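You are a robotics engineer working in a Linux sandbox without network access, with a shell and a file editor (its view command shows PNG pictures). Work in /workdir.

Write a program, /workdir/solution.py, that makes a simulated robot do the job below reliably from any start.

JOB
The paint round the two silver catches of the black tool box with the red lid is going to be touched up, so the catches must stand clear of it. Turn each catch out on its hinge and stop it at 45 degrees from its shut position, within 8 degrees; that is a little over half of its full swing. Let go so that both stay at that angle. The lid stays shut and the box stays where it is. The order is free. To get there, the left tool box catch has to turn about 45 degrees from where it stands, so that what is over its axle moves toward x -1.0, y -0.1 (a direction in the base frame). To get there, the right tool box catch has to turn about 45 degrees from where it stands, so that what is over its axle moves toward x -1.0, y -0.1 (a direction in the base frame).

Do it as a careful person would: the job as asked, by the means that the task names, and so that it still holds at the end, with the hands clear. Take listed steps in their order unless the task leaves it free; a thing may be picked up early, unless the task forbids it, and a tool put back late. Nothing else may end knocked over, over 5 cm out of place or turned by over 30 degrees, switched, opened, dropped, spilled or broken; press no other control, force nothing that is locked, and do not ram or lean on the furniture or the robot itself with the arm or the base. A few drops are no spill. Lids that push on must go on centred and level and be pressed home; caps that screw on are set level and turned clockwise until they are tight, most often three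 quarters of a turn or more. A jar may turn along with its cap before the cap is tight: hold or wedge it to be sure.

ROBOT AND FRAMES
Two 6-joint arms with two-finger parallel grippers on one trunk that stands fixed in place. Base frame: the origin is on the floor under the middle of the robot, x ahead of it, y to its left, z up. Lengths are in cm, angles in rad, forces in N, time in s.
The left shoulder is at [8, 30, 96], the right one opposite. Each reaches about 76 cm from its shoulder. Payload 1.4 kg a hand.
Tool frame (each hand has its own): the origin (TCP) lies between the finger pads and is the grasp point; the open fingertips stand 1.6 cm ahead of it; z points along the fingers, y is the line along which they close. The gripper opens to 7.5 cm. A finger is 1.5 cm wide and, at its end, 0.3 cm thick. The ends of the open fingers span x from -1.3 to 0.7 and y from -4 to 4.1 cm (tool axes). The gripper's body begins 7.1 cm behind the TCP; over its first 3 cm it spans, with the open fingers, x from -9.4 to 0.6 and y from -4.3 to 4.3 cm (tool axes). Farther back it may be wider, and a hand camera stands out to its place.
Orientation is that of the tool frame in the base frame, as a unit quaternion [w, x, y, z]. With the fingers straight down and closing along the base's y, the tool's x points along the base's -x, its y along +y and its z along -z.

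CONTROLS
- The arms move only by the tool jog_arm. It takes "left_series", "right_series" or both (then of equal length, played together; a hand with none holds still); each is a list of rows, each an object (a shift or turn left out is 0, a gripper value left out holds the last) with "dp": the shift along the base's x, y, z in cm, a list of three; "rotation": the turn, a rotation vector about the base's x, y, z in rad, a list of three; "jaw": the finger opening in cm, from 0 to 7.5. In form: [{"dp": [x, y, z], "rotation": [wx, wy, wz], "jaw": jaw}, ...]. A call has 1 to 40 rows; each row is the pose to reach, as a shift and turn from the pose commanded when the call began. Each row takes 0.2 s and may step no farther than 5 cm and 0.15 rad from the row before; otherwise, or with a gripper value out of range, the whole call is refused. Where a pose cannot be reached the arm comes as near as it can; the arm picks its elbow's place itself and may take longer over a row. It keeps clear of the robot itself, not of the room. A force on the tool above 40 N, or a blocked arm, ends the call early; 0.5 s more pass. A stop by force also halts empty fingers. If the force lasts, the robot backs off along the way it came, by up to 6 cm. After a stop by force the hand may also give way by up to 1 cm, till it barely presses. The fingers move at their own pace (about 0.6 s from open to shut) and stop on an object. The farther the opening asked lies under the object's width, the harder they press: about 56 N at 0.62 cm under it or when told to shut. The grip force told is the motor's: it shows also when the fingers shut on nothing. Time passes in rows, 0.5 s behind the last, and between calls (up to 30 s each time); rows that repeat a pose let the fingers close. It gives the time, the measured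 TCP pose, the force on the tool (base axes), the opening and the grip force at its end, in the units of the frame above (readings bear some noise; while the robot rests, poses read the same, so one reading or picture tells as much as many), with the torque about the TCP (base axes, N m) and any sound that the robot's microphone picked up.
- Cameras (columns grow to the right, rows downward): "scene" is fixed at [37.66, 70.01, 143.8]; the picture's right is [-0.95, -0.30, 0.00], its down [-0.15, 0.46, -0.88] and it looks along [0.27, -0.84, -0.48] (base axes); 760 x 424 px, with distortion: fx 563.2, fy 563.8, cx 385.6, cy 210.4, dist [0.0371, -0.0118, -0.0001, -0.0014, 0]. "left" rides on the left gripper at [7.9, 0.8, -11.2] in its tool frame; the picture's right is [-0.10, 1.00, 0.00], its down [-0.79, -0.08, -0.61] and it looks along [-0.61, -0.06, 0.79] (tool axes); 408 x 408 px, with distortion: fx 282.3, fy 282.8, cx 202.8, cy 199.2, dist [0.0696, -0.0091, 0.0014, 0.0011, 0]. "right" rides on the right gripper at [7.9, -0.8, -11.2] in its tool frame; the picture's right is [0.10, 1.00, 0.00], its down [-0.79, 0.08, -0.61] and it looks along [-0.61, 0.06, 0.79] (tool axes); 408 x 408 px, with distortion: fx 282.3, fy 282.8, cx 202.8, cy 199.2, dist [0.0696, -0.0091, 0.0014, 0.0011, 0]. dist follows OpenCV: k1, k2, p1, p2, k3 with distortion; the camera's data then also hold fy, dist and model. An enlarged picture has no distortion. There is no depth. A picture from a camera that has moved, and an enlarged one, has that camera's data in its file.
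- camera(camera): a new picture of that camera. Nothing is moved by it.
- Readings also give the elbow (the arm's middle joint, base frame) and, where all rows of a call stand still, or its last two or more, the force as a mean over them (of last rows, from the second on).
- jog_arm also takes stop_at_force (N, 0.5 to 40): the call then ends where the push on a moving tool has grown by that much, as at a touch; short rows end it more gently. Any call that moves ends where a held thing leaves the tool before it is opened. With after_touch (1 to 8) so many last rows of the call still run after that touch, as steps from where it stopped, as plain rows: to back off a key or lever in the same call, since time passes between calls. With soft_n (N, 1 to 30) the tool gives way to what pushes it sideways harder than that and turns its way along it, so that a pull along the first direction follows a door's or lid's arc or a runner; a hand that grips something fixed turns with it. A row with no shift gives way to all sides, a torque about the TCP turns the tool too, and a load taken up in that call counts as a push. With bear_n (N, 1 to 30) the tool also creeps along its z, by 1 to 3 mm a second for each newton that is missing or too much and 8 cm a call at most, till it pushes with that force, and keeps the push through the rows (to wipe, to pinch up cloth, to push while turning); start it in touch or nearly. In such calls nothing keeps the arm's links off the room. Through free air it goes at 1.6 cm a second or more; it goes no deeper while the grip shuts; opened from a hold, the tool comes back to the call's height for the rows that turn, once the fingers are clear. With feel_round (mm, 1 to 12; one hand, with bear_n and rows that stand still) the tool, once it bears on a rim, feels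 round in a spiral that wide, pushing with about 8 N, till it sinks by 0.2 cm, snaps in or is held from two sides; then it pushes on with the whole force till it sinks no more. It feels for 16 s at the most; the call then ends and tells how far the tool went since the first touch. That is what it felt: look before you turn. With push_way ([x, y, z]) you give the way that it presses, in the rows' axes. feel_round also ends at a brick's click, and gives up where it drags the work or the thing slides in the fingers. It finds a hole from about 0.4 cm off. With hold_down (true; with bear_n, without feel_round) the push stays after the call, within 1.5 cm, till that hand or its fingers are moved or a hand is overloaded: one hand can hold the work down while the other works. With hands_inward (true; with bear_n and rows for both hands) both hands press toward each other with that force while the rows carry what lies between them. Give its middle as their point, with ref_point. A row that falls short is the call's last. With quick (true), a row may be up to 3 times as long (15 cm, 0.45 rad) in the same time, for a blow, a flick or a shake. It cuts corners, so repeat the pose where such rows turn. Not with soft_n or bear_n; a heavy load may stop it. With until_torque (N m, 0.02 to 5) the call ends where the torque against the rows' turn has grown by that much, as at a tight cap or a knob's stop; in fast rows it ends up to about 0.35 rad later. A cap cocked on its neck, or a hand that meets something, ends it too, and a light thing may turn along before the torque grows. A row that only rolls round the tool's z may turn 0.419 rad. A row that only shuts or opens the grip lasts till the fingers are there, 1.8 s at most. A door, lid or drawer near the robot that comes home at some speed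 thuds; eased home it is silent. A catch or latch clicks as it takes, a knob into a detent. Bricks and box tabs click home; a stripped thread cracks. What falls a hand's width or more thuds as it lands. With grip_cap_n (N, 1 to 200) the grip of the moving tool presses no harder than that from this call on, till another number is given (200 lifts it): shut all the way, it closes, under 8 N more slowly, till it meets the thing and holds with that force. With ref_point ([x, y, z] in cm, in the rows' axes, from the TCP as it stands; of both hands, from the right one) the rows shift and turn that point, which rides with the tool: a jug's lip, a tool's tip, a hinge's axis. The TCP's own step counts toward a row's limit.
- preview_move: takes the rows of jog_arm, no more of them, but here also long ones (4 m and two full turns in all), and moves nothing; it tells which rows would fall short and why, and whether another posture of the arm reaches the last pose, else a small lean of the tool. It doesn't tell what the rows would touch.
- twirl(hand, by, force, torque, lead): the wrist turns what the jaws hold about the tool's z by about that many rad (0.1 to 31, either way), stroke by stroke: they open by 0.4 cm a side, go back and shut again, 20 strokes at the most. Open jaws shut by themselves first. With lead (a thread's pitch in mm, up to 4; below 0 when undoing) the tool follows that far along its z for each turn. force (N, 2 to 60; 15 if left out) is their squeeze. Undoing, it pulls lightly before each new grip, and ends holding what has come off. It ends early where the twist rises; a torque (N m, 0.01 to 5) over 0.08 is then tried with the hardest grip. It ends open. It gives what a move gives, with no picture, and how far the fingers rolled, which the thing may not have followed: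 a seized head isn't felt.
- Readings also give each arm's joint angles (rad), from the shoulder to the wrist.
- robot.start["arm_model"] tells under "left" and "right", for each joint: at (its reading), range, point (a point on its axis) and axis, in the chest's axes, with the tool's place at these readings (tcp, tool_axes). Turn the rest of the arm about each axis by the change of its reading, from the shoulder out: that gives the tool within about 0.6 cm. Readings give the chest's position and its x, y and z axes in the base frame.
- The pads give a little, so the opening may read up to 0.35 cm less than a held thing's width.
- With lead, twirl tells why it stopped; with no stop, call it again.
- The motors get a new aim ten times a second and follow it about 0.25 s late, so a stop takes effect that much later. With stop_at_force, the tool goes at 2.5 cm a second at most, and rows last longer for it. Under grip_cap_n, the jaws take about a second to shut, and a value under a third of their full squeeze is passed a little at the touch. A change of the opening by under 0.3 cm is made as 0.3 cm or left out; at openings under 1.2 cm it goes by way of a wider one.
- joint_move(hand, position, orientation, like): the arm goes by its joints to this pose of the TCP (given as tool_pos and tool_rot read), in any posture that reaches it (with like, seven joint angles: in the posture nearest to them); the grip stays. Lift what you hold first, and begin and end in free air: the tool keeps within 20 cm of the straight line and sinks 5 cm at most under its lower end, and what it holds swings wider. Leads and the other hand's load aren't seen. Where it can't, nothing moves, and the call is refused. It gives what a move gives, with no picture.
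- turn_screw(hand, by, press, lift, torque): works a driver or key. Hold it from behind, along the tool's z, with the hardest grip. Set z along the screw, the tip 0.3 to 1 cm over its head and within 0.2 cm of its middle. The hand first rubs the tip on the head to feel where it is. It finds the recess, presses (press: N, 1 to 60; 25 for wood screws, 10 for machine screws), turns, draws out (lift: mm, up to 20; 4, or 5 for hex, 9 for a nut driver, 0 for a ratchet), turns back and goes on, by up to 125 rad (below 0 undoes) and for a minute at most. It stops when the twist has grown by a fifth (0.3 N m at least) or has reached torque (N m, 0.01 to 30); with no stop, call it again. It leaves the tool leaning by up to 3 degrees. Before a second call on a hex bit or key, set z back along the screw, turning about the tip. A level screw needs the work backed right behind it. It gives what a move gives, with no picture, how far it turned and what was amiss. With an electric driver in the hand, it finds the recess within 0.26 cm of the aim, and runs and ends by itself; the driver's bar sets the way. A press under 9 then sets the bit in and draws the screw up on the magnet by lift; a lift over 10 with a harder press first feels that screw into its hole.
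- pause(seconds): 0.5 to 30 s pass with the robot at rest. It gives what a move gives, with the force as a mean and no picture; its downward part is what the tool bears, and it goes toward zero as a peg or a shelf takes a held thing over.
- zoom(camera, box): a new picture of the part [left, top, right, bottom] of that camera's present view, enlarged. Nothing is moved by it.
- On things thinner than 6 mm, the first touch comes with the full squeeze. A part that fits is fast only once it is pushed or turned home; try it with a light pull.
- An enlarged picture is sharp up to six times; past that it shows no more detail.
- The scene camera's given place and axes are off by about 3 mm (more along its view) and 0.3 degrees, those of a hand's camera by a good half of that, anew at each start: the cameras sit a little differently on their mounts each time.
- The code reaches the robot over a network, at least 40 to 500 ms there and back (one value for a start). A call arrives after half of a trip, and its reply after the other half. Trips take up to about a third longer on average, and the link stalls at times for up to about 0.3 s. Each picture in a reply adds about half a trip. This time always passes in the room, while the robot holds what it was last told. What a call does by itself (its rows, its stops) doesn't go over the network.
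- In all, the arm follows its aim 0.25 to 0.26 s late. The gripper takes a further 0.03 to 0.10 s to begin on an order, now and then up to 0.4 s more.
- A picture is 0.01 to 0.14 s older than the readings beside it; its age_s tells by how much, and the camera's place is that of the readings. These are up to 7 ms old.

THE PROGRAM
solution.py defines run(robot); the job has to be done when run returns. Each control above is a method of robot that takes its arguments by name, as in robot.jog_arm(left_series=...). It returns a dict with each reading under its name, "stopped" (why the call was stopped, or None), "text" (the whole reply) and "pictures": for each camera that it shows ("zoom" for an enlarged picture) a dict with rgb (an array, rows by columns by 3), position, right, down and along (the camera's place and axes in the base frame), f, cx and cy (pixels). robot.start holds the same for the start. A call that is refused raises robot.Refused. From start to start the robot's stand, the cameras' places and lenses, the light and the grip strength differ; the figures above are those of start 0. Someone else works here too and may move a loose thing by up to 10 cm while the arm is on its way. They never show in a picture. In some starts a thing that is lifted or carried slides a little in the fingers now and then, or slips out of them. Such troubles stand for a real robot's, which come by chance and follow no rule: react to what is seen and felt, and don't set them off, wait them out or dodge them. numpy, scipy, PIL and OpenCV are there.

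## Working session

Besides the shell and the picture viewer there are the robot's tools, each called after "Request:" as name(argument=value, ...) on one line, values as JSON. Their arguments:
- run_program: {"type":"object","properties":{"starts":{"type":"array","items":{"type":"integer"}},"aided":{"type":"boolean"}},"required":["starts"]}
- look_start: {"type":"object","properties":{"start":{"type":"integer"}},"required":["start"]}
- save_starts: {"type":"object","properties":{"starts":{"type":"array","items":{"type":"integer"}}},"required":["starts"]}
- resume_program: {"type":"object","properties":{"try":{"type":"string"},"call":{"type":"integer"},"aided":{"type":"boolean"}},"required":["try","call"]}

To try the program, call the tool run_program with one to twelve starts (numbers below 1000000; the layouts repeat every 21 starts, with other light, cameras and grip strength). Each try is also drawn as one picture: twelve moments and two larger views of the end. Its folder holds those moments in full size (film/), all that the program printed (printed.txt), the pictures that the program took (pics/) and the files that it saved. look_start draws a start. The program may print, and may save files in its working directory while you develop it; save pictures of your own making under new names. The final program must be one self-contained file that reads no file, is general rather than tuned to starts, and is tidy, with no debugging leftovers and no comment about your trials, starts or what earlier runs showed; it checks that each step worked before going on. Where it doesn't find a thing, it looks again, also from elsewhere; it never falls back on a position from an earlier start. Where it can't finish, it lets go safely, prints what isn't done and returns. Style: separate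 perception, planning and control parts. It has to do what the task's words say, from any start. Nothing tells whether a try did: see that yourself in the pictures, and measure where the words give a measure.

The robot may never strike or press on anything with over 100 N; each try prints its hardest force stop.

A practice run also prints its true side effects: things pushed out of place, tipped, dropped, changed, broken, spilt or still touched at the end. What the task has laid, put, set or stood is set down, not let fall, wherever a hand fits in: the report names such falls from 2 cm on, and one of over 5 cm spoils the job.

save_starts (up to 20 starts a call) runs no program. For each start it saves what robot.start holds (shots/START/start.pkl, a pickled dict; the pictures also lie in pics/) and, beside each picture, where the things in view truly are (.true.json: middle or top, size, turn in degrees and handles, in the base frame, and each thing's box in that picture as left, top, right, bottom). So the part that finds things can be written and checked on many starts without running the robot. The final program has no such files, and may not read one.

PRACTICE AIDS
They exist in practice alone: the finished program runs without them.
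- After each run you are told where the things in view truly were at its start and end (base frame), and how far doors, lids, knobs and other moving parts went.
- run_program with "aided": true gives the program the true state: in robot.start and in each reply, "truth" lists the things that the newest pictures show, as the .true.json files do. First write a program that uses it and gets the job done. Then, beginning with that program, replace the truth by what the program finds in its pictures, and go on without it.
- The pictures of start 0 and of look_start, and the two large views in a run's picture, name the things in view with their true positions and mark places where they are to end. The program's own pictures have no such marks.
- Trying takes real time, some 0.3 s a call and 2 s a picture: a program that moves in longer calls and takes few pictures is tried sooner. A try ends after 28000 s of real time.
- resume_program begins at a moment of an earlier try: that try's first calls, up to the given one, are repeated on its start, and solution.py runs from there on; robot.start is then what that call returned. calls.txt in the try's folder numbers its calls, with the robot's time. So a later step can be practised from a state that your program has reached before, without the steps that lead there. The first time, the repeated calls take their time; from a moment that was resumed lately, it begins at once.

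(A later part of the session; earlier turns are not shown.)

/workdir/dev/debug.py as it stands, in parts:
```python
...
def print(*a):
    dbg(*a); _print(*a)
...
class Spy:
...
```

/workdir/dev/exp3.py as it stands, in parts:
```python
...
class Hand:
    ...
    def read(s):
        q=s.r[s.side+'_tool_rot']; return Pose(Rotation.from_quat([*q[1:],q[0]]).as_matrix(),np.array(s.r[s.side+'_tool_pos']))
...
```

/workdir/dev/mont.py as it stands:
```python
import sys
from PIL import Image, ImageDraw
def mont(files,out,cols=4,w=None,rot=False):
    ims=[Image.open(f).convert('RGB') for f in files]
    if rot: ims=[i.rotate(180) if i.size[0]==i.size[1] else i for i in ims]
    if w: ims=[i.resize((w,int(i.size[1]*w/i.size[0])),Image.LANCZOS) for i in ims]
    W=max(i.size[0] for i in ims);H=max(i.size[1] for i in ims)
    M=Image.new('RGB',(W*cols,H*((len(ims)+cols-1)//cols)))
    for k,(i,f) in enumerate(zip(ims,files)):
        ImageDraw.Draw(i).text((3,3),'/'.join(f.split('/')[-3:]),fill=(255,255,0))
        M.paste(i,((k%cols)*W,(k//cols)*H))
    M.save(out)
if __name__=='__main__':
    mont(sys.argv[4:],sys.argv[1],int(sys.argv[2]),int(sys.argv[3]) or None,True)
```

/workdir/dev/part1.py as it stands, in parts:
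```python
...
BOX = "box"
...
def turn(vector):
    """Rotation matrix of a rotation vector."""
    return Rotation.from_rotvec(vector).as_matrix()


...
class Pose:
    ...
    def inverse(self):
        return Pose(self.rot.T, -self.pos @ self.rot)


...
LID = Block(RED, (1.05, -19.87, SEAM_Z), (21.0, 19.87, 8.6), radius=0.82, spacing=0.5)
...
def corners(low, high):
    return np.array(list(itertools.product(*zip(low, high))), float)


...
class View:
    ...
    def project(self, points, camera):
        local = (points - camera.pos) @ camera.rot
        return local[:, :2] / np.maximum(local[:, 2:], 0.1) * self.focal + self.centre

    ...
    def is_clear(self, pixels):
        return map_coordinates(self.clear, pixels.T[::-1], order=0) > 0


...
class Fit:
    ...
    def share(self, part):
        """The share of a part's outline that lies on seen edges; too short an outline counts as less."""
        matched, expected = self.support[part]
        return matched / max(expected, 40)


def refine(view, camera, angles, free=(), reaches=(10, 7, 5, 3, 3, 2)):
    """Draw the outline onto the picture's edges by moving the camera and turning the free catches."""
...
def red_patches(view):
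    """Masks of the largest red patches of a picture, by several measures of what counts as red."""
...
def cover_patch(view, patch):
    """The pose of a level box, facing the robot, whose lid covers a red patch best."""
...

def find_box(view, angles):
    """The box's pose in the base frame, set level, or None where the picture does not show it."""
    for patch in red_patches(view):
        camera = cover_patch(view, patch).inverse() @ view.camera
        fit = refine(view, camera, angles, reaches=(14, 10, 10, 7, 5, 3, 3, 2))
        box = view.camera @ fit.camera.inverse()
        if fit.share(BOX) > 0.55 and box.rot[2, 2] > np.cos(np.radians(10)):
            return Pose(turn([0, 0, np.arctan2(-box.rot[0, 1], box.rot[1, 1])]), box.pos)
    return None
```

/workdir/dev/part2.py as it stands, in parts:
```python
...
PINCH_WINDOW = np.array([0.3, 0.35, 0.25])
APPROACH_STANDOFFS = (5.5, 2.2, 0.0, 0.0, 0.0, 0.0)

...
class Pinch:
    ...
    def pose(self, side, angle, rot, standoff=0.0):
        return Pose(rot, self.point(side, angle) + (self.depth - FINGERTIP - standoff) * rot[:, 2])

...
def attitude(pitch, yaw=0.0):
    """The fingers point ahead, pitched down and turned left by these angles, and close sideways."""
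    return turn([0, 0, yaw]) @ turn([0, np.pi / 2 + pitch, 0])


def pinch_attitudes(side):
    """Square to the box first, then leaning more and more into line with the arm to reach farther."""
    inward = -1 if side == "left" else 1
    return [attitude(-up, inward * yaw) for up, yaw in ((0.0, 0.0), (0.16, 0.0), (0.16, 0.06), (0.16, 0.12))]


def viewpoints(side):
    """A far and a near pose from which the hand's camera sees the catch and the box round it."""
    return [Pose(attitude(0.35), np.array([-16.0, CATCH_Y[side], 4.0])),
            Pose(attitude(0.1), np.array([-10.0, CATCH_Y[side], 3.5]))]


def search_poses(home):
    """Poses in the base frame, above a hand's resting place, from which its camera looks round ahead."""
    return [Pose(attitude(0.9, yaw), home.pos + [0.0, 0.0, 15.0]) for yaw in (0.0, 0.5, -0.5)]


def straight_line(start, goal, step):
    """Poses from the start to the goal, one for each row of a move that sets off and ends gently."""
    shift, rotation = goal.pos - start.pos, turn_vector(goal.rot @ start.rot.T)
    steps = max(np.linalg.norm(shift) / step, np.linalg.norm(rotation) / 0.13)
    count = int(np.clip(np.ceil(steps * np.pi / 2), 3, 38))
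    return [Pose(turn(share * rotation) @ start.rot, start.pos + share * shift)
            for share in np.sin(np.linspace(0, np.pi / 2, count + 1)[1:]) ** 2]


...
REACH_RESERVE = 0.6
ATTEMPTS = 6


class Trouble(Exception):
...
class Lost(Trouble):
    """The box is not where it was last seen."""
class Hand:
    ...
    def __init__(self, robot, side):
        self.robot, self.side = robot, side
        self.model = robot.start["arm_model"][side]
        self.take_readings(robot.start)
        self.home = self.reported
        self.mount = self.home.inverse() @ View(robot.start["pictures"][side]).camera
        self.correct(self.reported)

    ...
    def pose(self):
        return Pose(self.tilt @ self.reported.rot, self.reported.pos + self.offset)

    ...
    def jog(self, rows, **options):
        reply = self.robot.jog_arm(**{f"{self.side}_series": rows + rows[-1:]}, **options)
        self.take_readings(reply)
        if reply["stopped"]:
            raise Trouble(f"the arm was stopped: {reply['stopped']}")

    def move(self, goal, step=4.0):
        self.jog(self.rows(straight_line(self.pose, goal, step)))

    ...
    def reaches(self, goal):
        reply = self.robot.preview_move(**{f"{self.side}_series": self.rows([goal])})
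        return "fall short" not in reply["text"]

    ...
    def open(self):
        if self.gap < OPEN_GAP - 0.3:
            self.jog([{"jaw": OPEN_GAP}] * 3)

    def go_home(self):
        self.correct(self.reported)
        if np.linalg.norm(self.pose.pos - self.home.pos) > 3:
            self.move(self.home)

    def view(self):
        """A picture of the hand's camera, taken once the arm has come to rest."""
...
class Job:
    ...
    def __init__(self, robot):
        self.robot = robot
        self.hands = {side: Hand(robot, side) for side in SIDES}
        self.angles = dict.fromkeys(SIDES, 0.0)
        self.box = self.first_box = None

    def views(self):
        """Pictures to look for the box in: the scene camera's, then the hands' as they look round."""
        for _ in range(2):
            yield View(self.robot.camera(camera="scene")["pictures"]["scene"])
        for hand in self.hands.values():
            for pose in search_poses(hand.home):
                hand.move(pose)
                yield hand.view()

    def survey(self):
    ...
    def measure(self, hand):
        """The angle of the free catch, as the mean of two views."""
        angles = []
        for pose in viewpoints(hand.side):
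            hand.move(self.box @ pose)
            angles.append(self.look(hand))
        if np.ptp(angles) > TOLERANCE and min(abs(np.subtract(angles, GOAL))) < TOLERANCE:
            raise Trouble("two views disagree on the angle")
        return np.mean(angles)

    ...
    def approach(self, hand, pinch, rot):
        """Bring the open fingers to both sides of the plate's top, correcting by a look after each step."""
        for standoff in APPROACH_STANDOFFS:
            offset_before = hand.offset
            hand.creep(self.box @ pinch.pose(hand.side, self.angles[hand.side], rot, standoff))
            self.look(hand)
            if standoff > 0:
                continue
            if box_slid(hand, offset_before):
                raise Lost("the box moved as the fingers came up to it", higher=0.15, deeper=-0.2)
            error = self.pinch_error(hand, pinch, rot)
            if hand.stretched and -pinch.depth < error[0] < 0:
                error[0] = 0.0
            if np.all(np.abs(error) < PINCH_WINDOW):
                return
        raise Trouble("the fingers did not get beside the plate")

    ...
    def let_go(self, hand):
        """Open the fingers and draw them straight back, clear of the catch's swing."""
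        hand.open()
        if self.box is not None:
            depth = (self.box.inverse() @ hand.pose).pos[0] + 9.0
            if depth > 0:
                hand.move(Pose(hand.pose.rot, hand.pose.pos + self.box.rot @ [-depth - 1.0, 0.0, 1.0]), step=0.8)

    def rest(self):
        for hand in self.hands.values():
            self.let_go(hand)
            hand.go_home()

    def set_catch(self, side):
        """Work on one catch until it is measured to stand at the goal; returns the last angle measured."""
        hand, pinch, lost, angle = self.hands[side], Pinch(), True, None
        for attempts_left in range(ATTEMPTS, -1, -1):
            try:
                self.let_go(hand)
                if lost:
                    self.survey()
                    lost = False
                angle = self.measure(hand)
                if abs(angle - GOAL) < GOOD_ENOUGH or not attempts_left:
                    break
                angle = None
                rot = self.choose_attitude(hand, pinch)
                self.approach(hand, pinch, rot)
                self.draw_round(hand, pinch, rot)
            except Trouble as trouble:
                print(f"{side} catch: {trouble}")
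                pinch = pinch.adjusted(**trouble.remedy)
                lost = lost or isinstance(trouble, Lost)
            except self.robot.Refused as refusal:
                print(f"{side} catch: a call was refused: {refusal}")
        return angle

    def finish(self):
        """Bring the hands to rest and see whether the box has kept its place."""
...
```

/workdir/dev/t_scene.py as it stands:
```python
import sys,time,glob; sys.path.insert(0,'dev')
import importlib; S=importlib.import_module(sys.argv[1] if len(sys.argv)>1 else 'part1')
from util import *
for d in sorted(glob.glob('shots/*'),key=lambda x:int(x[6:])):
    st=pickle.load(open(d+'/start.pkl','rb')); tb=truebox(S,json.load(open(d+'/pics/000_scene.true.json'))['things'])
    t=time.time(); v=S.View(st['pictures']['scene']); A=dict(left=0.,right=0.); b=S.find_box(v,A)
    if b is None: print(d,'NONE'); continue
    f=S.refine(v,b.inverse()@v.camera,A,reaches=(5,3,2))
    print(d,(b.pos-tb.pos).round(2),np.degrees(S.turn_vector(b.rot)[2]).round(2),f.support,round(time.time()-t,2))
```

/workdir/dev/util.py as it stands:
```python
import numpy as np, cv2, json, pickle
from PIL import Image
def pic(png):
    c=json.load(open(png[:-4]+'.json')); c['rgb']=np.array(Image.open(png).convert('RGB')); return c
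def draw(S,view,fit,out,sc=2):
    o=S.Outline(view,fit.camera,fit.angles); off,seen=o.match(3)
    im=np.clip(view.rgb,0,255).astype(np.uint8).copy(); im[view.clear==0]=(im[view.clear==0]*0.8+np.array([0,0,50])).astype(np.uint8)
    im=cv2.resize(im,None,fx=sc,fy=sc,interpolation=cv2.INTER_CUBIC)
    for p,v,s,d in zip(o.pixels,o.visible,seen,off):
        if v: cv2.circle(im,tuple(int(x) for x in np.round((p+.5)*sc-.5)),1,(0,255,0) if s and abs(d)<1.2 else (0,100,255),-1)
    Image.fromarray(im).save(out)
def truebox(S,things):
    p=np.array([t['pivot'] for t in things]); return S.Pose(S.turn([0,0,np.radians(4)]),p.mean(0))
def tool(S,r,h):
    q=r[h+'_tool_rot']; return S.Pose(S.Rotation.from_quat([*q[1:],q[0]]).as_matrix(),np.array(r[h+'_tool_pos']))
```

Request:
run_program(starts=[4,7,8,10,11,13,14,16,17,19,20,23], aided=true)

```text
start 4: the program ran to its end; ended at 116 s after 63 calls; force stops 0; side effects: none; picture: runs/012_start4/film.png
truly, at the start (base frame, cm): left tool box catch middle [75.9, 13.2, 92.2], turned to 0.0 degrees (shut 0.0, open 80.0); right tool box catch middle [77.4, -8.8, 92.2], turned to 0.0 degrees (shut 0.0, open 80.0)
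truly, at the end (base frame, cm): left tool box catch middle [73.8, 13.0, 91.0], turned to 45.4 degrees (shut 0.0, open 80.0); right tool box catch middle [75.4, -8.9, 91.0], turned to 45.0 degrees (shut 0.0, open 80.0)
truly, parts that move: left tool box catch turns from 0 (shut) to 80 (open) degrees: 0 at the start, 0 to 45.4 on the way, 45.4 at the end; right tool box catch turns from 0 (shut) to 80 (open) degrees: 0 at the start, 0 to 45 on the way, 45 at the end; tool box lid turns from 0 (shut) to 105 (open) degrees: -0 at the start, -0 to -0 on the way, -0 at the end
Done: the left catch stands at 45.0 degrees.
Done: the right catch stands at 45.3 degrees.

start 7: the program ran to its end; ended at 105 s after 61 calls; force stops 0; side effects: none; picture: runs/012_start7/film.png
truly, at the start (base frame, cm): left tool box catch middle [75.9, 13.2, 92.2], turned to 0.0 degrees (shut 0.0, open 80.0); right tool box catch middle [77.4, -8.8, 92.2], turned to 0.0 degrees (shut 0.0, open 80.0)
truly, at the end (base frame, cm): left tool box catch middle [73.9, 13.1, 91.0], turned to 43.6 degrees (shut 0.0, open 80.0); right tool box catch middle [75.4, -8.9, 91.0], turned to 43.9 degrees (shut 0.0, open 80.0)
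truly, parts that move: left tool box catch turns from 0 (shut) to 80 (open) degrees: 0 at the start, 0 to 43.6 on the way, 43.6 at the end; right tool box catch turns from 0 (shut) to 80 (open) degrees: 0 at the start, 0 to 43.9 on the way, 43.9 at the end; tool box lid turns from 0 (shut) to 105 (open) degrees: -0 at the start, -0 to -0 on the way, -0 at the end
Done: the left catch stands at 43.7 degrees.
Done: the right catch stands at 44.3 degrees.

start 8: the program ran to its end; ended at 105 s after 63 calls; force stops 0; side effects: none; picture: runs/012_start8/film.png
truly, at the start (base frame, cm): left tool box catch middle [70.9, 13.2, 92.2], turned to 0.0 degrees (shut 0.0, open 80.0); right tool box catch middle [72.4, -8.8, 92.2], turned to 0.0 degrees (shut 0.0, open 80.0)
truly, at the end (base frame, cm): left tool box catch middle [68.8, 13.1, 91.0], turned to 45.5 degrees (shut 0.0, open 80.0); right tool box catch middle [70.3, -8.9, 91.0], turned to 43.7 degrees (shut 0.0, open 80.0)
truly, parts that move: left tool box catch turns from 0 (shut) to 80 (open) degrees: 0 at the start, 0 to 45.5 on the way, 45.5 at the end; right tool box catch turns from 0 (shut) to 80 (open) degrees: 0 at the start, 0 to 43.7 on the way, 43.7 at the end; tool box lid turns from 0 (shut) to 105 (open) degrees: -0 at the start, -0 to -0 on the way, -0 at the end
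Done: the left catch stands at 45.7 degrees.
Done: the right catch stands at 43.4 degrees.

start 10: the program ran to its end; ended at 109 s after 61 calls; force stops 0; side effects: none; picture: runs/012_start10/film.png
truly, at the start (base frame, cm): left tool box catch middle [75.9, 13.2, 92.2], turned to 0.0 degrees (shut 0.0, open 80.0); right tool box catch middle [77.4, -8.8, 92.2], turned to 0.0 degrees (shut 0.0, open 80.0)
truly, at the end (base frame, cm): left tool box catch middle [73.8, 13.1, 91.0], turned to 43.9 degrees (shut 0.0, open 80.0); right tool box catch middle [75.3, -8.9, 91.0], turned to 45.4 degrees (shut 0.0, open 80.0)
truly, parts that move: left tool box catch turns from 0 (shut) to 80 (open) degrees: 0 at the start, 0 to 43.9 on the way, 43.9 at the end; right tool box catch turns from 0 (shut) to 80 (open) degrees: 0 at the start, 0 to 45.4 on the way, 45.4 at the end; tool box lid turns from 0 (shut) to 105 (open) degrees: -0 at the start, -0 to -0 on the way, -0 at the end
Done: the left catch stands at 44.4 degrees.
Done: the right catch stands at 45.6 degrees.

start 11: the program ran to its end; ended at 105 s after 63 calls; force stops 0; side effects: none; picture: runs/012_start11/film.png
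truly, at the start (base frame, cm): left tool box catch middle [70.9, 13.2, 92.2], turned to 0.0 degrees (shut 0.0, open 80.0); right tool box catch middle [72.4, -8.8, 92.2], turned to 0.0 degrees (shut 0.0, open 80.0)
truly, at the end (base frame, cm): left tool box catch middle [68.8, 13.0, 91.0], turned to 45.3 degrees (shut 0.0, open 80.0); right tool box catch middle [70.4, -8.9, 91.0], turned to 44.5 degrees (shut 0.0, open 80.0)
truly, parts that move: left tool box catch turns from 0 (shut) to 80 (open) degrees: 0 at the start, 0 to 45.3 on the way, 45.3 at the end; right tool box catch turns from 0 (shut) to 80 (open) degrees: 0 at the start, 0 to 44.5 on the way, 44.5 at the end; tool box lid turns from 0 (shut) to 105 (open) degrees: -0 at the start, -0 to -0 on the way, -0 at the end
Done: the left catch stands at 45.4 degrees.
Done: the right catch stands at 44.9 degrees.

start 13: the program ran to its end; ended at 105 s after 61 calls; force stops 0; side effects: none; picture: runs/012_start13/film.png
truly, at the start (base frame, cm): left tool box catch middle [70.9, 13.2, 92.2], turned to 0.0 degrees (shut 0.0, open 80.0); right tool box catch middle [72.4, -8.8, 92.2], turned to 0.0 degrees (shut 0.0, open 80.0)
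truly, at the end (base frame, cm): left tool box catch middle [68.8, 13.1, 91.0], turned to 44.1 degrees (shut 0.0, open 80.0); right tool box catch middle [70.3, -8.9, 91.0], turned to 45.0 degrees (shut 0.0, open 80.0)
truly, parts that move: left tool box catch turns from 0 (shut) to 80 (open) degrees: 0 at the start, 0 to 44.1 on the way, 44.1 at the end; right tool box catch turns from 0 (shut) to 80 (open) degrees: 0 at the start, 0 to 45 on the way, 45 at the end; tool box lid turns from 0 (shut) to 105 (open) degrees: -0 at the start, -0 to -0 on the way, -0 at the end
Done: the left catch stands at 43.6 degrees.
Done: the right catch stands at 44.8 degrees.

start 14: the program ran to its end; ended at 106 s after 63 calls; force stops 0; side effects: none; picture: runs/012_start14/film.png
truly, at the start (base frame, cm): left tool box catch middle [70.9, 13.2, 92.2], turned to 0.0 degrees (shut 0.0, open 80.0); right tool box catch middle [72.4, -8.8, 92.2], turned to 0.0 degrees (shut 0.0, open 80.0)
truly, at the end (base frame, cm): left tool box catch middle [68.8, 13.1, 91.0], turned to 45.1 degrees (shut 0.0, open 80.0); right tool box catch middle [70.3, -8.9, 91.0], turned to 45.3 degrees (shut 0.0, open 80.0)
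truly, parts that move: left tool box catch turns from 0 (shut) to 80 (open) degrees: 0 at the start, 0 to 45.1 on the way, 45.1 at the end; right tool box catch turns from 0 (shut) to 80 (open) degrees: 0 at the start, 0 to 45.3 on the way, 45.3 at the end; tool box lid turns from 0 (shut) to 105 (open) degrees: -0 at the start, -0 to -0 on the way, -0 at the end
Done: the left catch stands at 44.6 degrees.
Done: the right catch stands at 45.9 degrees.

start 16: the program ran to its end; ended at 108 s after 61 calls; force stops 0; side effects: none; picture: runs/012_start16/film.png
truly, at the start (base frame, cm): left tool box catch middle [70.9, 13.2, 92.2], turned to 0.0 degrees (shut 0.0, open 80.0); right tool box catch middle [72.4, -8.8, 92.2], turned to 0.0 degrees (shut 0.0, open 80.0)
truly, at the end (base frame, cm): left tool box catch middle [68.9, 13.0, 91.0], turned to 43.5 degrees (shut 0.0, open 80.0); right tool box catch middle [70.4, -8.9, 91.0], turned to 44.1 degrees (shut 0.0, open 80.0)
truly, parts that move: left tool box catch turns from 0 (shut) to 80 (open) degrees: 0 at the start, 0 to 43.5 on the way, 43.5 at the end; right tool box catch turns from 0 (shut) to 80 (open) degrees: 0 at the start, 0 to 44.1 on the way, 44.1 at the end; tool box lid turns from 0 (shut) to 105 (open) degrees: -0 at the start, -0 to -0 on the way, -0 at the end
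Done: the left catch stands at 43.6 degrees.
Done: the right catch stands at 44.5 degrees.

start 17: the program ran to its end; ended at 115 s after 61 calls; force stops 0; side effects: none; picture: runs/012_start17/film.png
truly, at the start (base frame, cm): left tool box catch middle [70.9, 13.2, 92.2], turned to 0.0 degrees (shut 0.0, open 80.0); right tool box catch middle [72.4, -8.8, 92.2], turned to 0.0 degrees (shut 0.0, open 80.0)
truly, at the end (base frame, cm): left tool box catch middle [68.8, 13.0, 91.0], turned to 45.1 degrees (shut 0.0, open 80.0); right tool box catch middle [70.4, -8.9, 91.0], turned to 43.5 degrees (shut 0.0, open 80.0)
truly, parts that move: left tool box catch turns from 0 (shut) to 80 (open) degrees: 0 at the start, 0 to 45.1 on the way, 45.1 at the end; right tool box catch turns from 0 (shut) to 80 (open) degrees: 0 at the start, 0 to 43.5 on the way, 43.5 at the end; tool box lid turns from 0 (shut) to 105 (open) degrees: -0 at the start, -0 to -0 on the way, -0 at the end
Done: the left catch stands at 45.1 degrees.
Done: the right catch stands at 43.5 degrees.

start 19: the program ran to its end; ended at 108 s after 61 calls; force stops 0; side effects: none; picture: runs/012_start19/film.png
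truly, at the start (base frame, cm): left tool box catch middle [70.9, 13.2, 92.2], turned to 0.0 degrees (shut 0.0, open 80.0); right tool box catch middle [72.4, -8.8, 92.2], turned to 0.0 degrees (shut 0.0, open 80.0)
truly, at the end (base frame, cm): left tool box catch middle [68.8, 13.1, 91.0], turned to 44.7 degrees (shut 0.0, open 80.0); right tool box catch middle [70.4, -8.9, 91.0], turned to 43.8 degrees (shut 0.0, open 80.0)
truly, parts that move: left tool box catch turns from 0 (shut) to 80 (open) degrees: 0 at the start, 0 to 44.7 on the way, 44.7 at the end; right tool box catch turns from 0 (shut) to 80 (open) degrees: 0 at the start, 0 to 43.8 on the way, 43.8 at the end; tool box lid turns from 0 (shut) to 105 (open) degrees: -0 at the start, -0 to -0 on the way, -0 at the end
Done: the left catch stands at 44.8 degrees.
Done: the right catch stands at 44.1 degrees.

start 20: the program ran to its end; ended at 111 s after 63 calls; force stops 0; side effects: none; picture: runs/012_start20/film.png
truly, at the start (base frame, cm): left tool box catch middle [70.9, 13.2, 92.2], turned to 0.0 degrees (shut 0.0, open 80.0); right tool box catch middle [72.4, -8.8, 92.2], turned to 0.0 degrees (shut 0.0, open 80.0)
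truly, at the end (base frame, cm): left tool box catch middle [68.8, 13.1, 91.0], turned to 45.2 degrees (shut 0.0, open 80.0); right tool box catch middle [70.4, -8.9, 91.0], turned to 43.9 degrees (shut 0.0, open 80.0)
truly, parts that move: left tool box catch turns from 0 (shut) to 80 (open) degrees: 0 at the start, 0 to 45.2 on the way, 45.2 at the end; right tool box catch turns from 0 (shut) to 80 (open) degrees: 0 at the start, 0 to 43.9 on the way, 43.9 at the end; tool box lid turns from 0 (shut) to 105 (open) degrees: -0 at the start, -0 to -0 on the way, -0 at the end
Done: the left catch stands at 45.4 degrees.
Done: the right catch stands at 44.2 degrees.

start 23: the program ran to its end; ended at 121 s after 63 calls; force stops 0; side effects: none; picture: runs/012_start23/film.png
truly, at the start (base frame, cm): left tool box catch middle [70.9, 13.2, 92.2], turned to 0.0 degrees (shut 0.0, open 80.0); right tool box catch middle [72.4, -8.8, 92.2], turned to 0.0 degrees (shut 0.0, open 80.0)
truly, at the end (base frame, cm): left tool box catch middle [68.9, 13.1, 91.1], turned to 43.2 degrees (shut 0.0, open 80.0); right tool box catch middle [70.4, -8.9, 91.0], turned to 43.6 degrees (shut 0.0, open 80.0)
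truly, parts that move: left tool box catch turns from 0 (shut) to 80 (open) degrees: 0 at the start, 0 to 43.2 on the way, 43.2 at the end; right tool box catch turns from 0 (shut) to 80 (open) degrees: 0 at the start, 0 to 43.6 on the way, 43.6 at the end; tool box lid turns from 0 (shut) to 105 (open) degrees: -0 at the start, -0 to -0 on the way, -0 at the end
Done: the left catch stands at 43.2 degrees.
Done: the right catch stands at 44.1 degrees.
```

```bash
cd /workdir && cat > dev/inj_blind.py <<'E'

_cam=Spy.camera
def cam(s,**k):
    o=_cam(s,**k)
    if k['camera']=='scene': o['pictures']['scene']['rgb']=np.full_like(np.asarray(o['pictures']['scene']['rgb']),120)
    return o
Spy.camera=cam
E
cat dev/part1.py dev/part2.py dev/debug.py dev/inj_blind.py > solution.py; python3 -c "import solution"
```

```text
(no output)
```

Request:
run_program(starts=[0,2,4], aided=true)

```text
start 0: the program ran to its end; ended at 49 s after 30 calls; force stops 14, the hardest at 40 N; side effects: none; picture: runs/013_start0/film.png
truly, at the start (base frame, cm): left tool box catch middle [75.9, 18.2, 92.2], turned to 0.0 degrees (shut 0.0, open 80.0); right tool box catch middle [77.4, -3.8, 92.2], turned to 0.0 degrees (shut 0.0, open 80.0)
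truly, at the end (base frame, cm): left tool box catch middle [75.9, 18.2, 92.2], turned to 0.0 degrees (shut 0.0, open 80.0); right tool box catch middle [77.4, -3.8, 92.2], turned to 0.0 degrees (shut 0.0, open 80.0); left supply cupboard door middle [68.7, 27.9, 44.1], turned to 0.0 degrees (shut 0.0, open 108.0); tool box middle [87.8, 8.0, 86.3], turned -86.0 degrees; right supply cupboard door middle [68.7, -11.9, 44.1], turned to 0.0 degrees (shut 0.0, open 108.0); tool box lid middle [87.7, 8.0, 96.2], turned to -0.0 degrees (shut 0.0, open 105.0)
truly, parts that move: left tool box catch turns from 0 (shut) to 80 (open) degrees: 0 at the start, 0 to 0 on the way, 0 at the end; right tool box catch turns from 0 (shut) to 80 (open) degrees: 0 at the start, 0 to 0 on the way, 0 at the end; tool box lid turns from 0 (shut) to 105 (open) degrees: -0 at the start, -0 to -0 on the way, -0 at the end; left supply cupboard door turns from 0 (shut) to 108 (open) degrees: 0 at the start, 0 to 0 on the way, 0 at the end; right supply cupboard door turns from 0 (shut) to 108 (open) degrees: 0 at the start, 0 to 0 on the way, 0 at the end
ne
left catch: the arm was stopped: stopped in row 6 (left hand): the force on the tool passed its limit at 40 N (the readings are from after the stop); the commanded pose is now the measured one
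left catch: the arm was stopped: stopped in row 7 (left hand): the force on the tool passed its limit at 40 N (the readings are from after the stop); the commanded pose is now the measured one
left catch: the arm was stopped: stopped in row 5 (left hand): the force on the tool passed its limit at 40 N (the readings are from after the stop); the commanded pose is now the measured one
left catch: the arm was stopped: stopped in row 6 (left hand): the force on the tool passed its limit at 40 N (the readings are from after the stop); the commanded pose is now the measured one
right catch: the arm was stopped: stopped in row 6 (left hand): the force on the tool passed its limit at 40 N (the readings are from after the stop); the commanded pose is now the measured one
right catch: the arm was stopped: stopped in row 7 (left hand): the force on the tool passed its limit at 40 N (the readings are from after the stop); the commanded pose is now the measured one
right catch: the arm was stopped: stopped in row 4 (left hand): the force on the tool passed its limit at 40 N (the readings are from after the stop); the commanded pose is now the measured one
right catch: the arm was stopped: stopped in row 5 (left hand): the force on the tool passed its limit at 40 N (the readings are from after the stop); the commanded pose is now the measured one
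right catch: the arm was stopped: stopped in row 6 (left hand): the force on the tool passed its limit at 40 N (the readings are from after the stop); the commanded pose is now the measured one
right catch: the arm was stopped: stopped in row 6 (left hand): the force on the tool passed its limit at 40 N (the readings are from after the stop); the commanded pose is now the measured one
right catch: the arm was stopped: stopped in row 5 (left hand): the force on the tool passed its limit at 40 N (the readings are from after the stop); the commanded pose is now the measured one
NOT CHECKED: whether the hands are clear and the box has kept its place: the arm was stopped: stopped in row 6 (left hand): the force on the tool passed its limit at 40 N (the readings are from after the stop); the commanded pose is now the measured one
NOT DONE: the left catch could not be set and measured.
NOT DONE: the right catch could not be set and measured.

start 2: the program ran to its end; ended at 487 s after 226 calls; force stops 0; side effects: none; picture: runs/013_start2/film.png
truly, at the start (base frame, cm): left tool box catch middle [70.9, 13.2, 92.2], turned to 0.0 degrees (shut 0.0, open 80.0); right tool box catch middle [72.4, -8.8, 92.2], turned to 0.0 degrees (shut 0.0, open 80.0)
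truly, at the end (base frame, cm): left tool box catch middle [70.9, 13.2, 92.2], turned to 0.0 degrees (shut 0.0, open 80.0); right tool box catch middle [72.4, -8.8, 92.2], turned to 0.0 degrees (shut 0.0, open 80.0)
truly, parts that move: left tool box catch turns from 0 (shut) to 80 (open) degrees: 0 at the start, 0 to 0 on the way, 0 at the end; right tool box catch turns from 0 (shut) to 80 (open) degrees: 0 at the start, 0 to 0 on the way, 0 at the end; tool box lid turns from 0 (shut) to 105 (open) degrees: -0 at the start, -0 to -0 on the way, -0 at the end; left supply cupboard door turns from 0 (shut) to 108 (open) degrees: 0 at the start, 0 to 0 on the way, 0 at the end; right supply cupboard door turns from 0 (shut) to 108 (open) degrees: 0 at the start, 0 to 0 on the way, 0 at the end
left catch: the hand's camera does not show the catch where it should be
left catch: the hand's camera does not show the catch where it should be
left catch: the hand's camera does not show the catch where it should be
left catch: the hand's camera does not show the catch where it should be
left catch: the hand's camera does not show the catch where it should be
left catch: the hand's camera does not show the catch where it should be
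left catch: the hand's camera does not show the catch where it should be
right catch: the hand's camera does not show the catch where it should be
right catch: the hand's camera does not show the catch where it should be
right catch: the hand's camera does not show the catch where it should be
right catch: the hand's camera does not show the catch where it should be
right catch: the hand's camera does not show the catch where it should be
right catch: the hand's camera does not show the catch where it should be
right catch: the hand's camera does not show the catch where it should be
The box stands 24.7 cm from where it was first seen.
NOT DONE: the left catch could not be set and measured.
NOT DONE: the right catch could not be set and measured.

start 4: the program ran to its end; ended at 52 s after 29 calls; force stops 14, the hardest at 40 N; side effects: none; picture: runs/013_start4/film.png
truly, at the start (base frame, cm): left tool box catch middle [75.9, 13.2, 92.2], turned to 0.0 degrees (shut 0.0, open 80.0); right tool box catch middle [77.4, -8.8, 92.2], turned to 0.0 degrees (shut 0.0, open 80.0)
truly, at the end (base frame, cm): left tool box catch middle [75.9, 13.2, 92.2], turned to 0.0 degrees (shut 0.0, open 80.0); right tool box catch middle [77.4, -8.8, 92.2], turned to 0.0 degrees (shut 0.0, open 80.0); left supply cupboard door middle [68.7, 22.9, 44.1], turned to 0.0 degrees (shut 0.0, open 108.0); right supply cupboard door middle [68.7, -16.9, 44.1], turned to 0.0 degrees (shut 0.0, open 108.0)
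truly, parts that move: left tool box catch turns from 0 (shut) to 80 (open) degrees: 0 at the start, 0 to 0 on the way, 0 at the end; right tool box catch turns from 0 (shut) to 80 (open) degrees: 0 at the start, 0 to 0 on the way, 0 at the end; tool box lid turns from 0 (shut) to 105 (open) degrees: -0 at the start, -0 to -0 on the way, -0 at the end; left supply cupboard door turns from 0 (shut) to 108 (open) degrees: 0 at the start, 0 to 0 on the way, 0 at the end; right supply cupboard door turns from 0 (shut) to 108 (open) degrees: 0 at the start, 0 to 0 on the way, 0 at the end
ne
left catch: the arm was stopped: stopped in row 7 (left hand): the force on the tool passed its limit at 40 N (the readings are from after the stop); the commanded pose is now the measured one
left catch: the arm was stopped: stopped in row 8 (left hand): the force on the tool passed its limit at 40 N (the readings are from after the stop); the commanded pose is now the measured one
left catch: the arm was stopped: stopped in row 7 (left hand): the force on the tool passed its limit at 40 N (the readings are from after the stop); the commanded pose is now the measured one
left catch: the arm was stopped: stopped in row 4 (left hand): the force on the tool passed its limit at 40 N (the readings are from after the stop); the commanded pose is now the measured one
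right catch: the arm was stopped: stopped in row 6 (left hand): the force on the tool passed its limit at 40 N (the readings are from after the stop); the commanded pose is now the measured one
right catch: the arm was stopped: stopped in row 5 (left hand): the force on the tool passed its limit at 40 N (the readings are from after the stop); the commanded pose is now the measured one
right catch: the arm was stopped: stopped in row 8 (left hand): the force on the tool passed its limit at 40 N (the readings are from after the stop); the commanded pose is now the measured one
right catch: the arm was stopped: stopped in row 6 (left hand): the force on the tool passed its limit at 40 N (the readings are from after the stop); the commanded pose is now the measured one
right catch: the arm was stopped: stopped in row 7 (left hand): the force on the tool passed its limit at 40 N (the readings are from after the stop); the commanded pose is now the measured one
right catch: the arm was stopped: stopped in row 5 (left hand): the force on the tool passed its limit at 40 N (the readings are from after the stop); the commanded pose is now the measured one
right catch: the arm was stopped: stopped in row 7 (left hand): the force on the tool passed its limit at 40 N (the readings are from after the stop); the commanded pose is now the measured one
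NOT CHECKED: whether the hands are clear and the box has kept its place: the arm was stopped: stopped in row 5 (left hand): the force on the tool passed its limit at 40 N (the readings are from after the stop); the commanded pose is now the measured one
NOT DONE: the left catch could not be set and measured.
NOT DONE: the right catch could not be set and measured.
```

```bash
cd /workdir && cut -c1-170 runs/013_start0/debug.txt | head -12; echo; cut -c1-170 runs/013_start2/debug.txt | head -16; ls runs/013_start2/pics | head -12
```

```text
jog left [ 0.  0. 15.] [39.82, 29.71, 103.39] F [3.0, -1.0, 2.2] gap 7.49 0.1 q4 1.859 
jog left [ -0.33 -34.29   1.  ] [39.6, -4.41, 104.68] F [-3.5, 6.4, -3.9] gap 7.49 0.0 q4 0.866 
jog left [  0.27  34.13 -16.25] [39.56, 29.5, 88.19] F [-3.4, -1.1, -0.7] gap 7.49 0.0 q4 1.655 
SURVEY [98.39  4.86 92.31] yaw 89.5
jog left [ 47.68 -40.54   8.12] [56.4, 16.65, 91.33] F [-10.2, 3.9, -2.5] gap 7.49 0.1 q4 0.403 
   LOOK left [10.95 40.64 -4.17] off [0. 0. 0.] [0. 0. 0.] ang 0.0 TRUE 0.0 [[76.3, 18.2], [77.8, -3.7]] 0.79 0.00 spare 0.17
left catch: the hand's camera does not show the catch where it should be
jog left [ -0.2  -20.94   1.  ] [57.83, 15.59, 85.86] F [7.9, -2.9, -2.2] gap 7.49 0.1 q4 0.443 stopped in row 6 (left hand): the force on the tool passed its limit at 40
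left catch: the arm was stopped: stopped in row 6 (left hand): the force on the tool passed its limit at 40 N (the readings are from after the stop); the commanded pose i
jog left [ -0.19 -20.35   1.  ] [57.11, 15.22, 85.38] F [3.1, -1.4, -2.5] gap 7.49 0.0 q4 0.463 stopped in row 6 (left hand): the force on the tool passed its limit at 40
left catch: the arm was stopped: stopped in row 6 (left hand): the force on the tool passed its limit at 40 N (the readings are from after the stop); the commanded pose i
jog left [ -0.19 -19.97   1.  ] [57.29, 14.75, 84.8] F [10.6, -4.4, 0.6] gap 7.49 0.0 q4 0.454 stopped in row 6 (left hand): the force on the tool passed its limit at 40 

jog left [ 0.  0. 15.] [39.7, 29.96, 103.4] F [0.6, 1.6, 1.4] gap 7.51 0.1 q4 1.864 
jog left [ 0.04 -0.01  0.16] [39.74, 29.96, 103.62] F [-3.1, 1.3, -2.5] gap 7.51 0.1 q4 1.81 
jog left [  0.24 -37.92   1.  ] [39.91, 2.26, 104.53] F [-2.9, 4.5, -3.4] gap 7.51 0.1 q4 0.817 
jog left [ -0.18  27.7  -15.98] [39.64, 29.7, 88.66] F [-4.4, -1.2, -0.1] gap 7.51 0.1 q4 1.641 
SURVEY [128.05   2.56  77.69] yaw 90.4
jog left [ 77.51 -43.21  -6.97] [55.71, 20.86, 87.42] F [-7.2, 2.2, 0.3] gap 7.51 0.0 q4 0.351 
   LOOK left [18.71 72.21  9.66] off [0. 0. 0.] [0. 0. 0.] ang 0.0 TRUE 0.0 [[71.3, 13.2], [72.8, -8.7]] 0.62 0.00 spare 0.08
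left catch: the hand's camera does not show the catch where it should be
jog left [  0.18 -28.71   1.  ] [55.41, 19.26, 87.47] F [-1.3, 1.0, 0.3] gap 7.51 0.2 q4 0.267 
jog left [  0.17 -27.15   1.  ] [55.24, 18.44, 87.46] F [-2.4, 1.2, 0.8] gap 7.51 0.0 q4 0.265 
jog left [-15.51  11.52   1.09] [39.73, 29.93, 87.88] F [7.2, -1.1, 0.2] gap 7.51 0.1 q4 1.625 
jog left [ 0.    0.03 15.67] [39.78, 30.04, 103.63] F [1.6, 0.0, -0.5] gap 7.51 0.1 q4 1.857 
jog left [-0.05 -0.08 -0.08] [39.65, 29.95, 103.67] F [-3.1, 1.3, -2.3] gap 7.51 0.1 q4 1.817 
jog left [ -0.05 -37.24   1.  ] [39.6, 1.97, 104.48] F [-4.2, 6.7, -5.0] gap 7.51 0.1 q4 0.826 
jog left [  0.13  27.99 -15.93] [39.53, 30.0, 88.45] F [-4.5, -0.8, -0.7] gap 7.51 0.1 q4 1.651 
SURVEY [125.88   2.57  78.5 ] yaw 89.9
000_left.json
000_left.png
000_right.json
000_right.png
000_scene.json
000_scene.png
001_scene.json
001_scene.png
002_scene.json
002_scene.png
004_left.json
004_left.png
```

View /workdir/runs/013_start0/film.png

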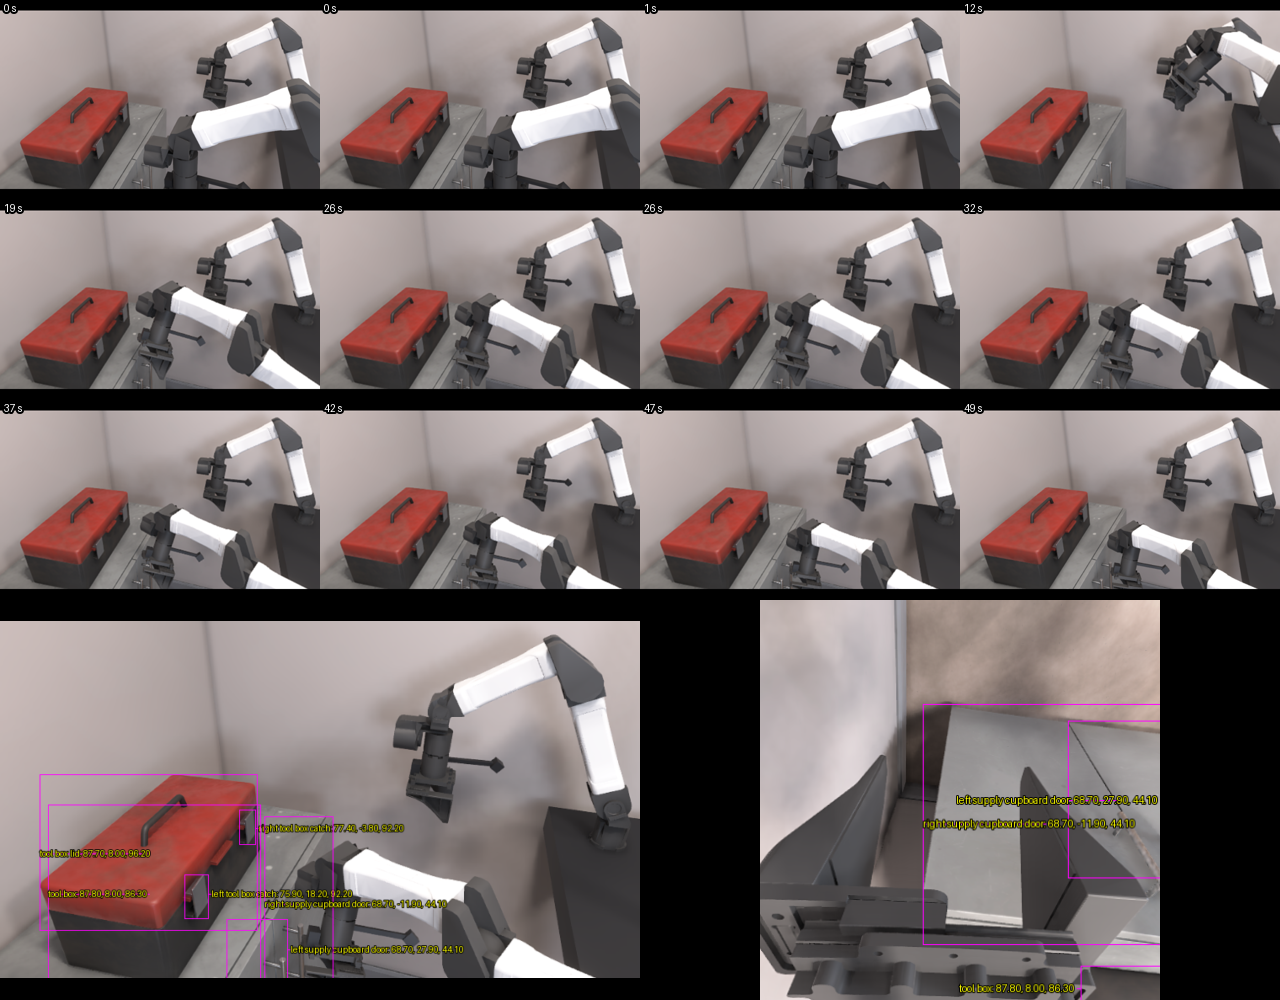

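```bash
cd /workdir && ls runs/013_start0/pics runs/013_start2/pics runs/013_start4/pics | grep -v json | head -30; python3 dev/mont.py /tmp/m.png 4 408 runs/013_start0/pics/004_left.png runs/013_start2/pics/004_left.png runs/013_start2/pics/006_left.png runs/013_start4/pics/004_left.png
```

```text
runs/013_start0/pics:
000_left.png
000_right.png
000_scene.png
001_scene.png
002_scene.png
004_left.png
010_left.png
011_left.png
012_left.png
013_left.png
014_left.png
015_left.png
016_left.png
017_left.png
018_left.png

runs/013_start2/pics:
000_left.png
000_right.png
000_scene.png
001_scene.png
002_scene.png
004_left.png
007_left.png
013_left.png
014_left.png
019_scene.png
020_scene.png
022_left.pngTraceback (most recent call last):
  File "/workdir/dev/mont.py", line 14, in <module>
    mont(sys.argv[4:],sys.argv[1],int(sys.argv[2]),int(sys.argv[3]) or None,True)
    ~~~~^^^^^^^^^^^^^^^^^^^^^^^^^^^^^^^^^^^^^^^^^^^^^^^^^^^^^^^^^^^^^^^^^^^^^^^^^
  File "/workdir/dev/mont.py", line 4, in mont
    ims=[Image.open(f).convert('RGB') for f in files]
         ~~~~~~~~~~^^^
    fp = builtins.open(filename, "rb")
FileNotFoundError: [Errno 2] No such file or directory: 'runs/013_start2/pics/006_left.png'
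```

View /tmp/m.png

```text
The path /tmp/m.png does not exist. Please provide a valid path.
```

```bash
cd /workdir && python3 dev/mont.py /tmp/m.png 4 408 runs/013_start0/pics/004_left.png runs/013_start2/pics/004_left.png runs/013_start2/pics/007_left.png runs/013_start4/pics/004_left.png
```

```text
(no output)
```

View /tmp/m.png

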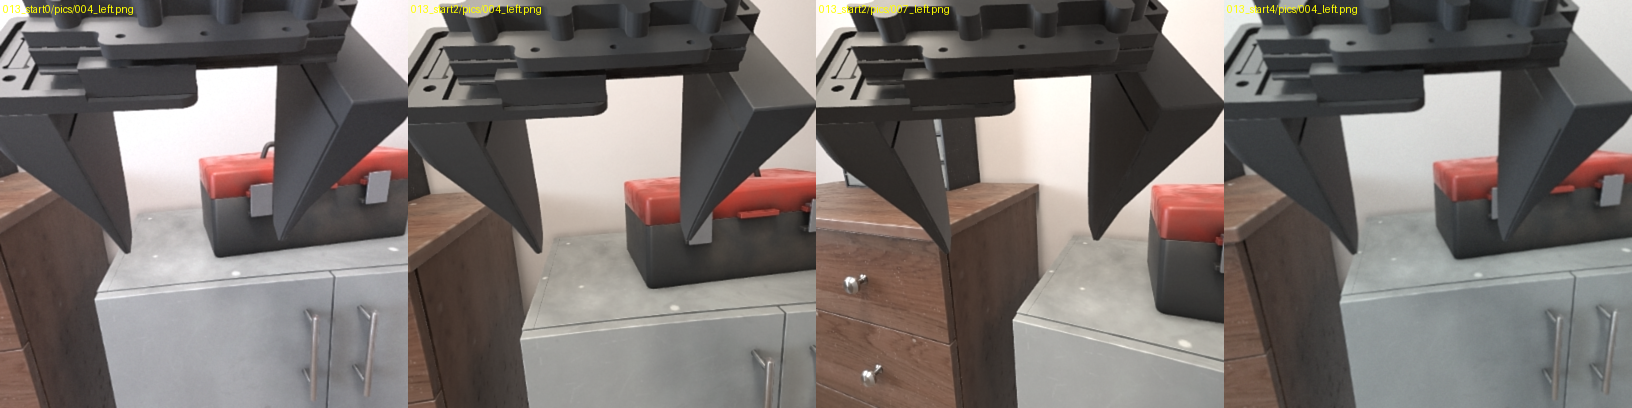

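```bash
cd /workdir && python3 - <<'E'
p='/workdir/dev/part1.py'; s=open(p).read()
old=s[s.index('def find_box'):]
new='''def find_box(view, angles):
    """The pose in the base frame of a box that is in full view and faces the robot, or else None."""
    for patch in red_patches(view):
        camera = cover_patch(view, patch).inverse() @ view.camera
        fit = refine(view, camera, angles, reaches=(14, 10, 10, 7, 5, 3, 3, 2))
        box = view.camera @ fit.camera.inverse()
        yaw = np.arctan2(-box.rot[0, 1], box.rot[1, 1])
        in_view = view.is_clear(view.project(corners(LID.low, LID.high), fit.camera)).mean() > 0.7
        if in_view and fit.share(BOX) > 0.55 and box.rot[2, 2] > np.cos(np.radians(12)) and abs(yaw) < np.pi / 4:
            return Pose(turn([0, 0, yaw]), box.pos)
    return None
'''
s=s.replace(old,new); open(p,'w').write(s)

p='/workdir/dev/part2.py'; s=open(p).read()
old=s[s.index('def search_poses'):s.index('def straight_line')]
new='''def search_poses(side, home):
    """Poses in the base frame, inward of a hand's resting place and above it, from which it looks round ahead."""
    place = home.pos + [0.0, 15.0 * INWARD[side], 28.0]
    return [Pose(attitude(0.75, INWARD[side] * yaw), place) for yaw in (0.2, 0.6, -0.2)]


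'''
s=s.replace(old,new)
s=s.replace('''    inward = -1 if side == "left" else 1
    return [attitude(-up, inward * yaw)''','''    return [attitude(-up, INWARD[side] * yaw)''')
s=s.replace("APPROACH_STANDOFFS = (","INWARD = {\"left\": -1, \"right\": 1}\nAPPROACH_STANDOFFS = (")
s=s.replace('''            for pose in search_poses(hand.home):
                hand.move(pose)
                yield hand.view()
''','''            for pose in search_poses(hand.side, hand.home):
                hand.move(pose)
                yield hand.view()
            hand.go_home()
''')
s=s.replace('''        self.box = self.first_box = None
''','''        self.box = self.first_box = None
        self.at_catch = set()
''')
s=s.replace('''        for pose in viewpoints(hand.side):
            hand.move(self.box @ pose)
''','''        for pose in viewpoints(hand.side):
            if not hand.reaches(self.box @ pose):
                raise Lost("the box is seen out of reach")
            hand.move(self.box @ pose)
''')
s=s.replace('''        for standoff in APPROACH_STANDOFFS:
''','''        self.at_catch.add(hand)
        for standoff in APPROACH_STANDOFFS:
''')
old=s[s.index('        if self.box is not None:\n            depth'):s.index('    def rest(self)')]
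new='''        if hand in self.at_catch:
            back = max((self.box.inverse() @ hand.pose).pos[0] + 10.0, 0.0)
            hand.move(Pose(hand.pose.rot, hand.pose.pos + self.box.rot @ [-back, 0.0, 1.0]), step=0.8)
            self.at_catch.remove(hand)

'''
s=s.replace(old,new)
s=s.replace("ATTEMPTS = 6\n","ATTEMPTS = 6\nMOST_STOPS = 3\n")
s=s.replace('''        self.model = robot.start["arm_model"][side]
''','''        self.model = robot.start["arm_model"][side]
        self.stops = 0
''')
s=s.replace('''        if reply["stopped"]:
            raise''','''        if reply["stopped"]:
            self.stops += 1
            raise''')
s=s.replace('''                print(f"{side} catch: a call was refused: {refusal}")
''','''                print(f"{side} catch: a call was refused: {refusal}")
            if any(arm.stops > MOST_STOPS for arm in self.hands.values()):
                break
''')
open(p,'w').write(s)
E
python3 dev/t_scene.py | cut -c1-50; cat dev/part1.py dev/part2.py dev/debug.py dev/inj_blind.py > solution.py; python3 -c "import solution"
```

```text
shots/0 [ 0.17 -0.11  0.26] 4.07 {'box': (352, 367
shots/1 [-0.22 -0.31 -0.2 ] 3.81 {'box': (389, 391
shots/2 [-0.46 -0.03 -0.56] 3.77 {'box': (306, 320
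shots/3 [-0.05  0.13 -0.48] 4.16 {'box': (389, 393
shots/4 [ 0.01 -0.06 -0.  ] 3.98 {'box': (242, 254
shots/5 [ 0.65 -0.14  0.18] 3.74 {'box': (320, 396
shots/6 [-0.53  0.06 -0.44] 3.78 {'box': (291, 298
shots/7 [-0.28  0.32  0.08] 4.02 {'box': (387, 395
shots/8 [0.77 0.72 0.1 ] 4.06 {'box': (306, 321), 
shots/9 [ 0.1  -0.37  0.25] 4.13 {'box': (387, 394
shots/10 [ 0.25 -0.27  0.89] 3.84 {'box': (382, 39
shots/11 [ 0.13 -0.25  0.9 ] 3.96 {'box': (390, 39
shots/12 [-0.3   0.27 -0.11] 4.17 {'box': (395, 39
shots/13 [ 0.44 -0.72 -0.56] 4.05 {'box': (236, 24
shots/14 [-0.23  0.38  0.43] 4.2 {'box': (373, 393
shots/15 [-0.39  0.44 -0.44] 4.18 {'box': (391, 39
shots/16 [-0.05 -0.5   1.01] 3.98 {'box': (351, 39
shots/17 [ 0.94 -0.01  0.28] 4.28 {'box': (387, 39
shots/18 [ 0.19  0.25 -0.39] 4.06 {'box': (378, 39
shots/19 [-0.01 -0.57  0.18] 4.07 {'box': (359, 39
```

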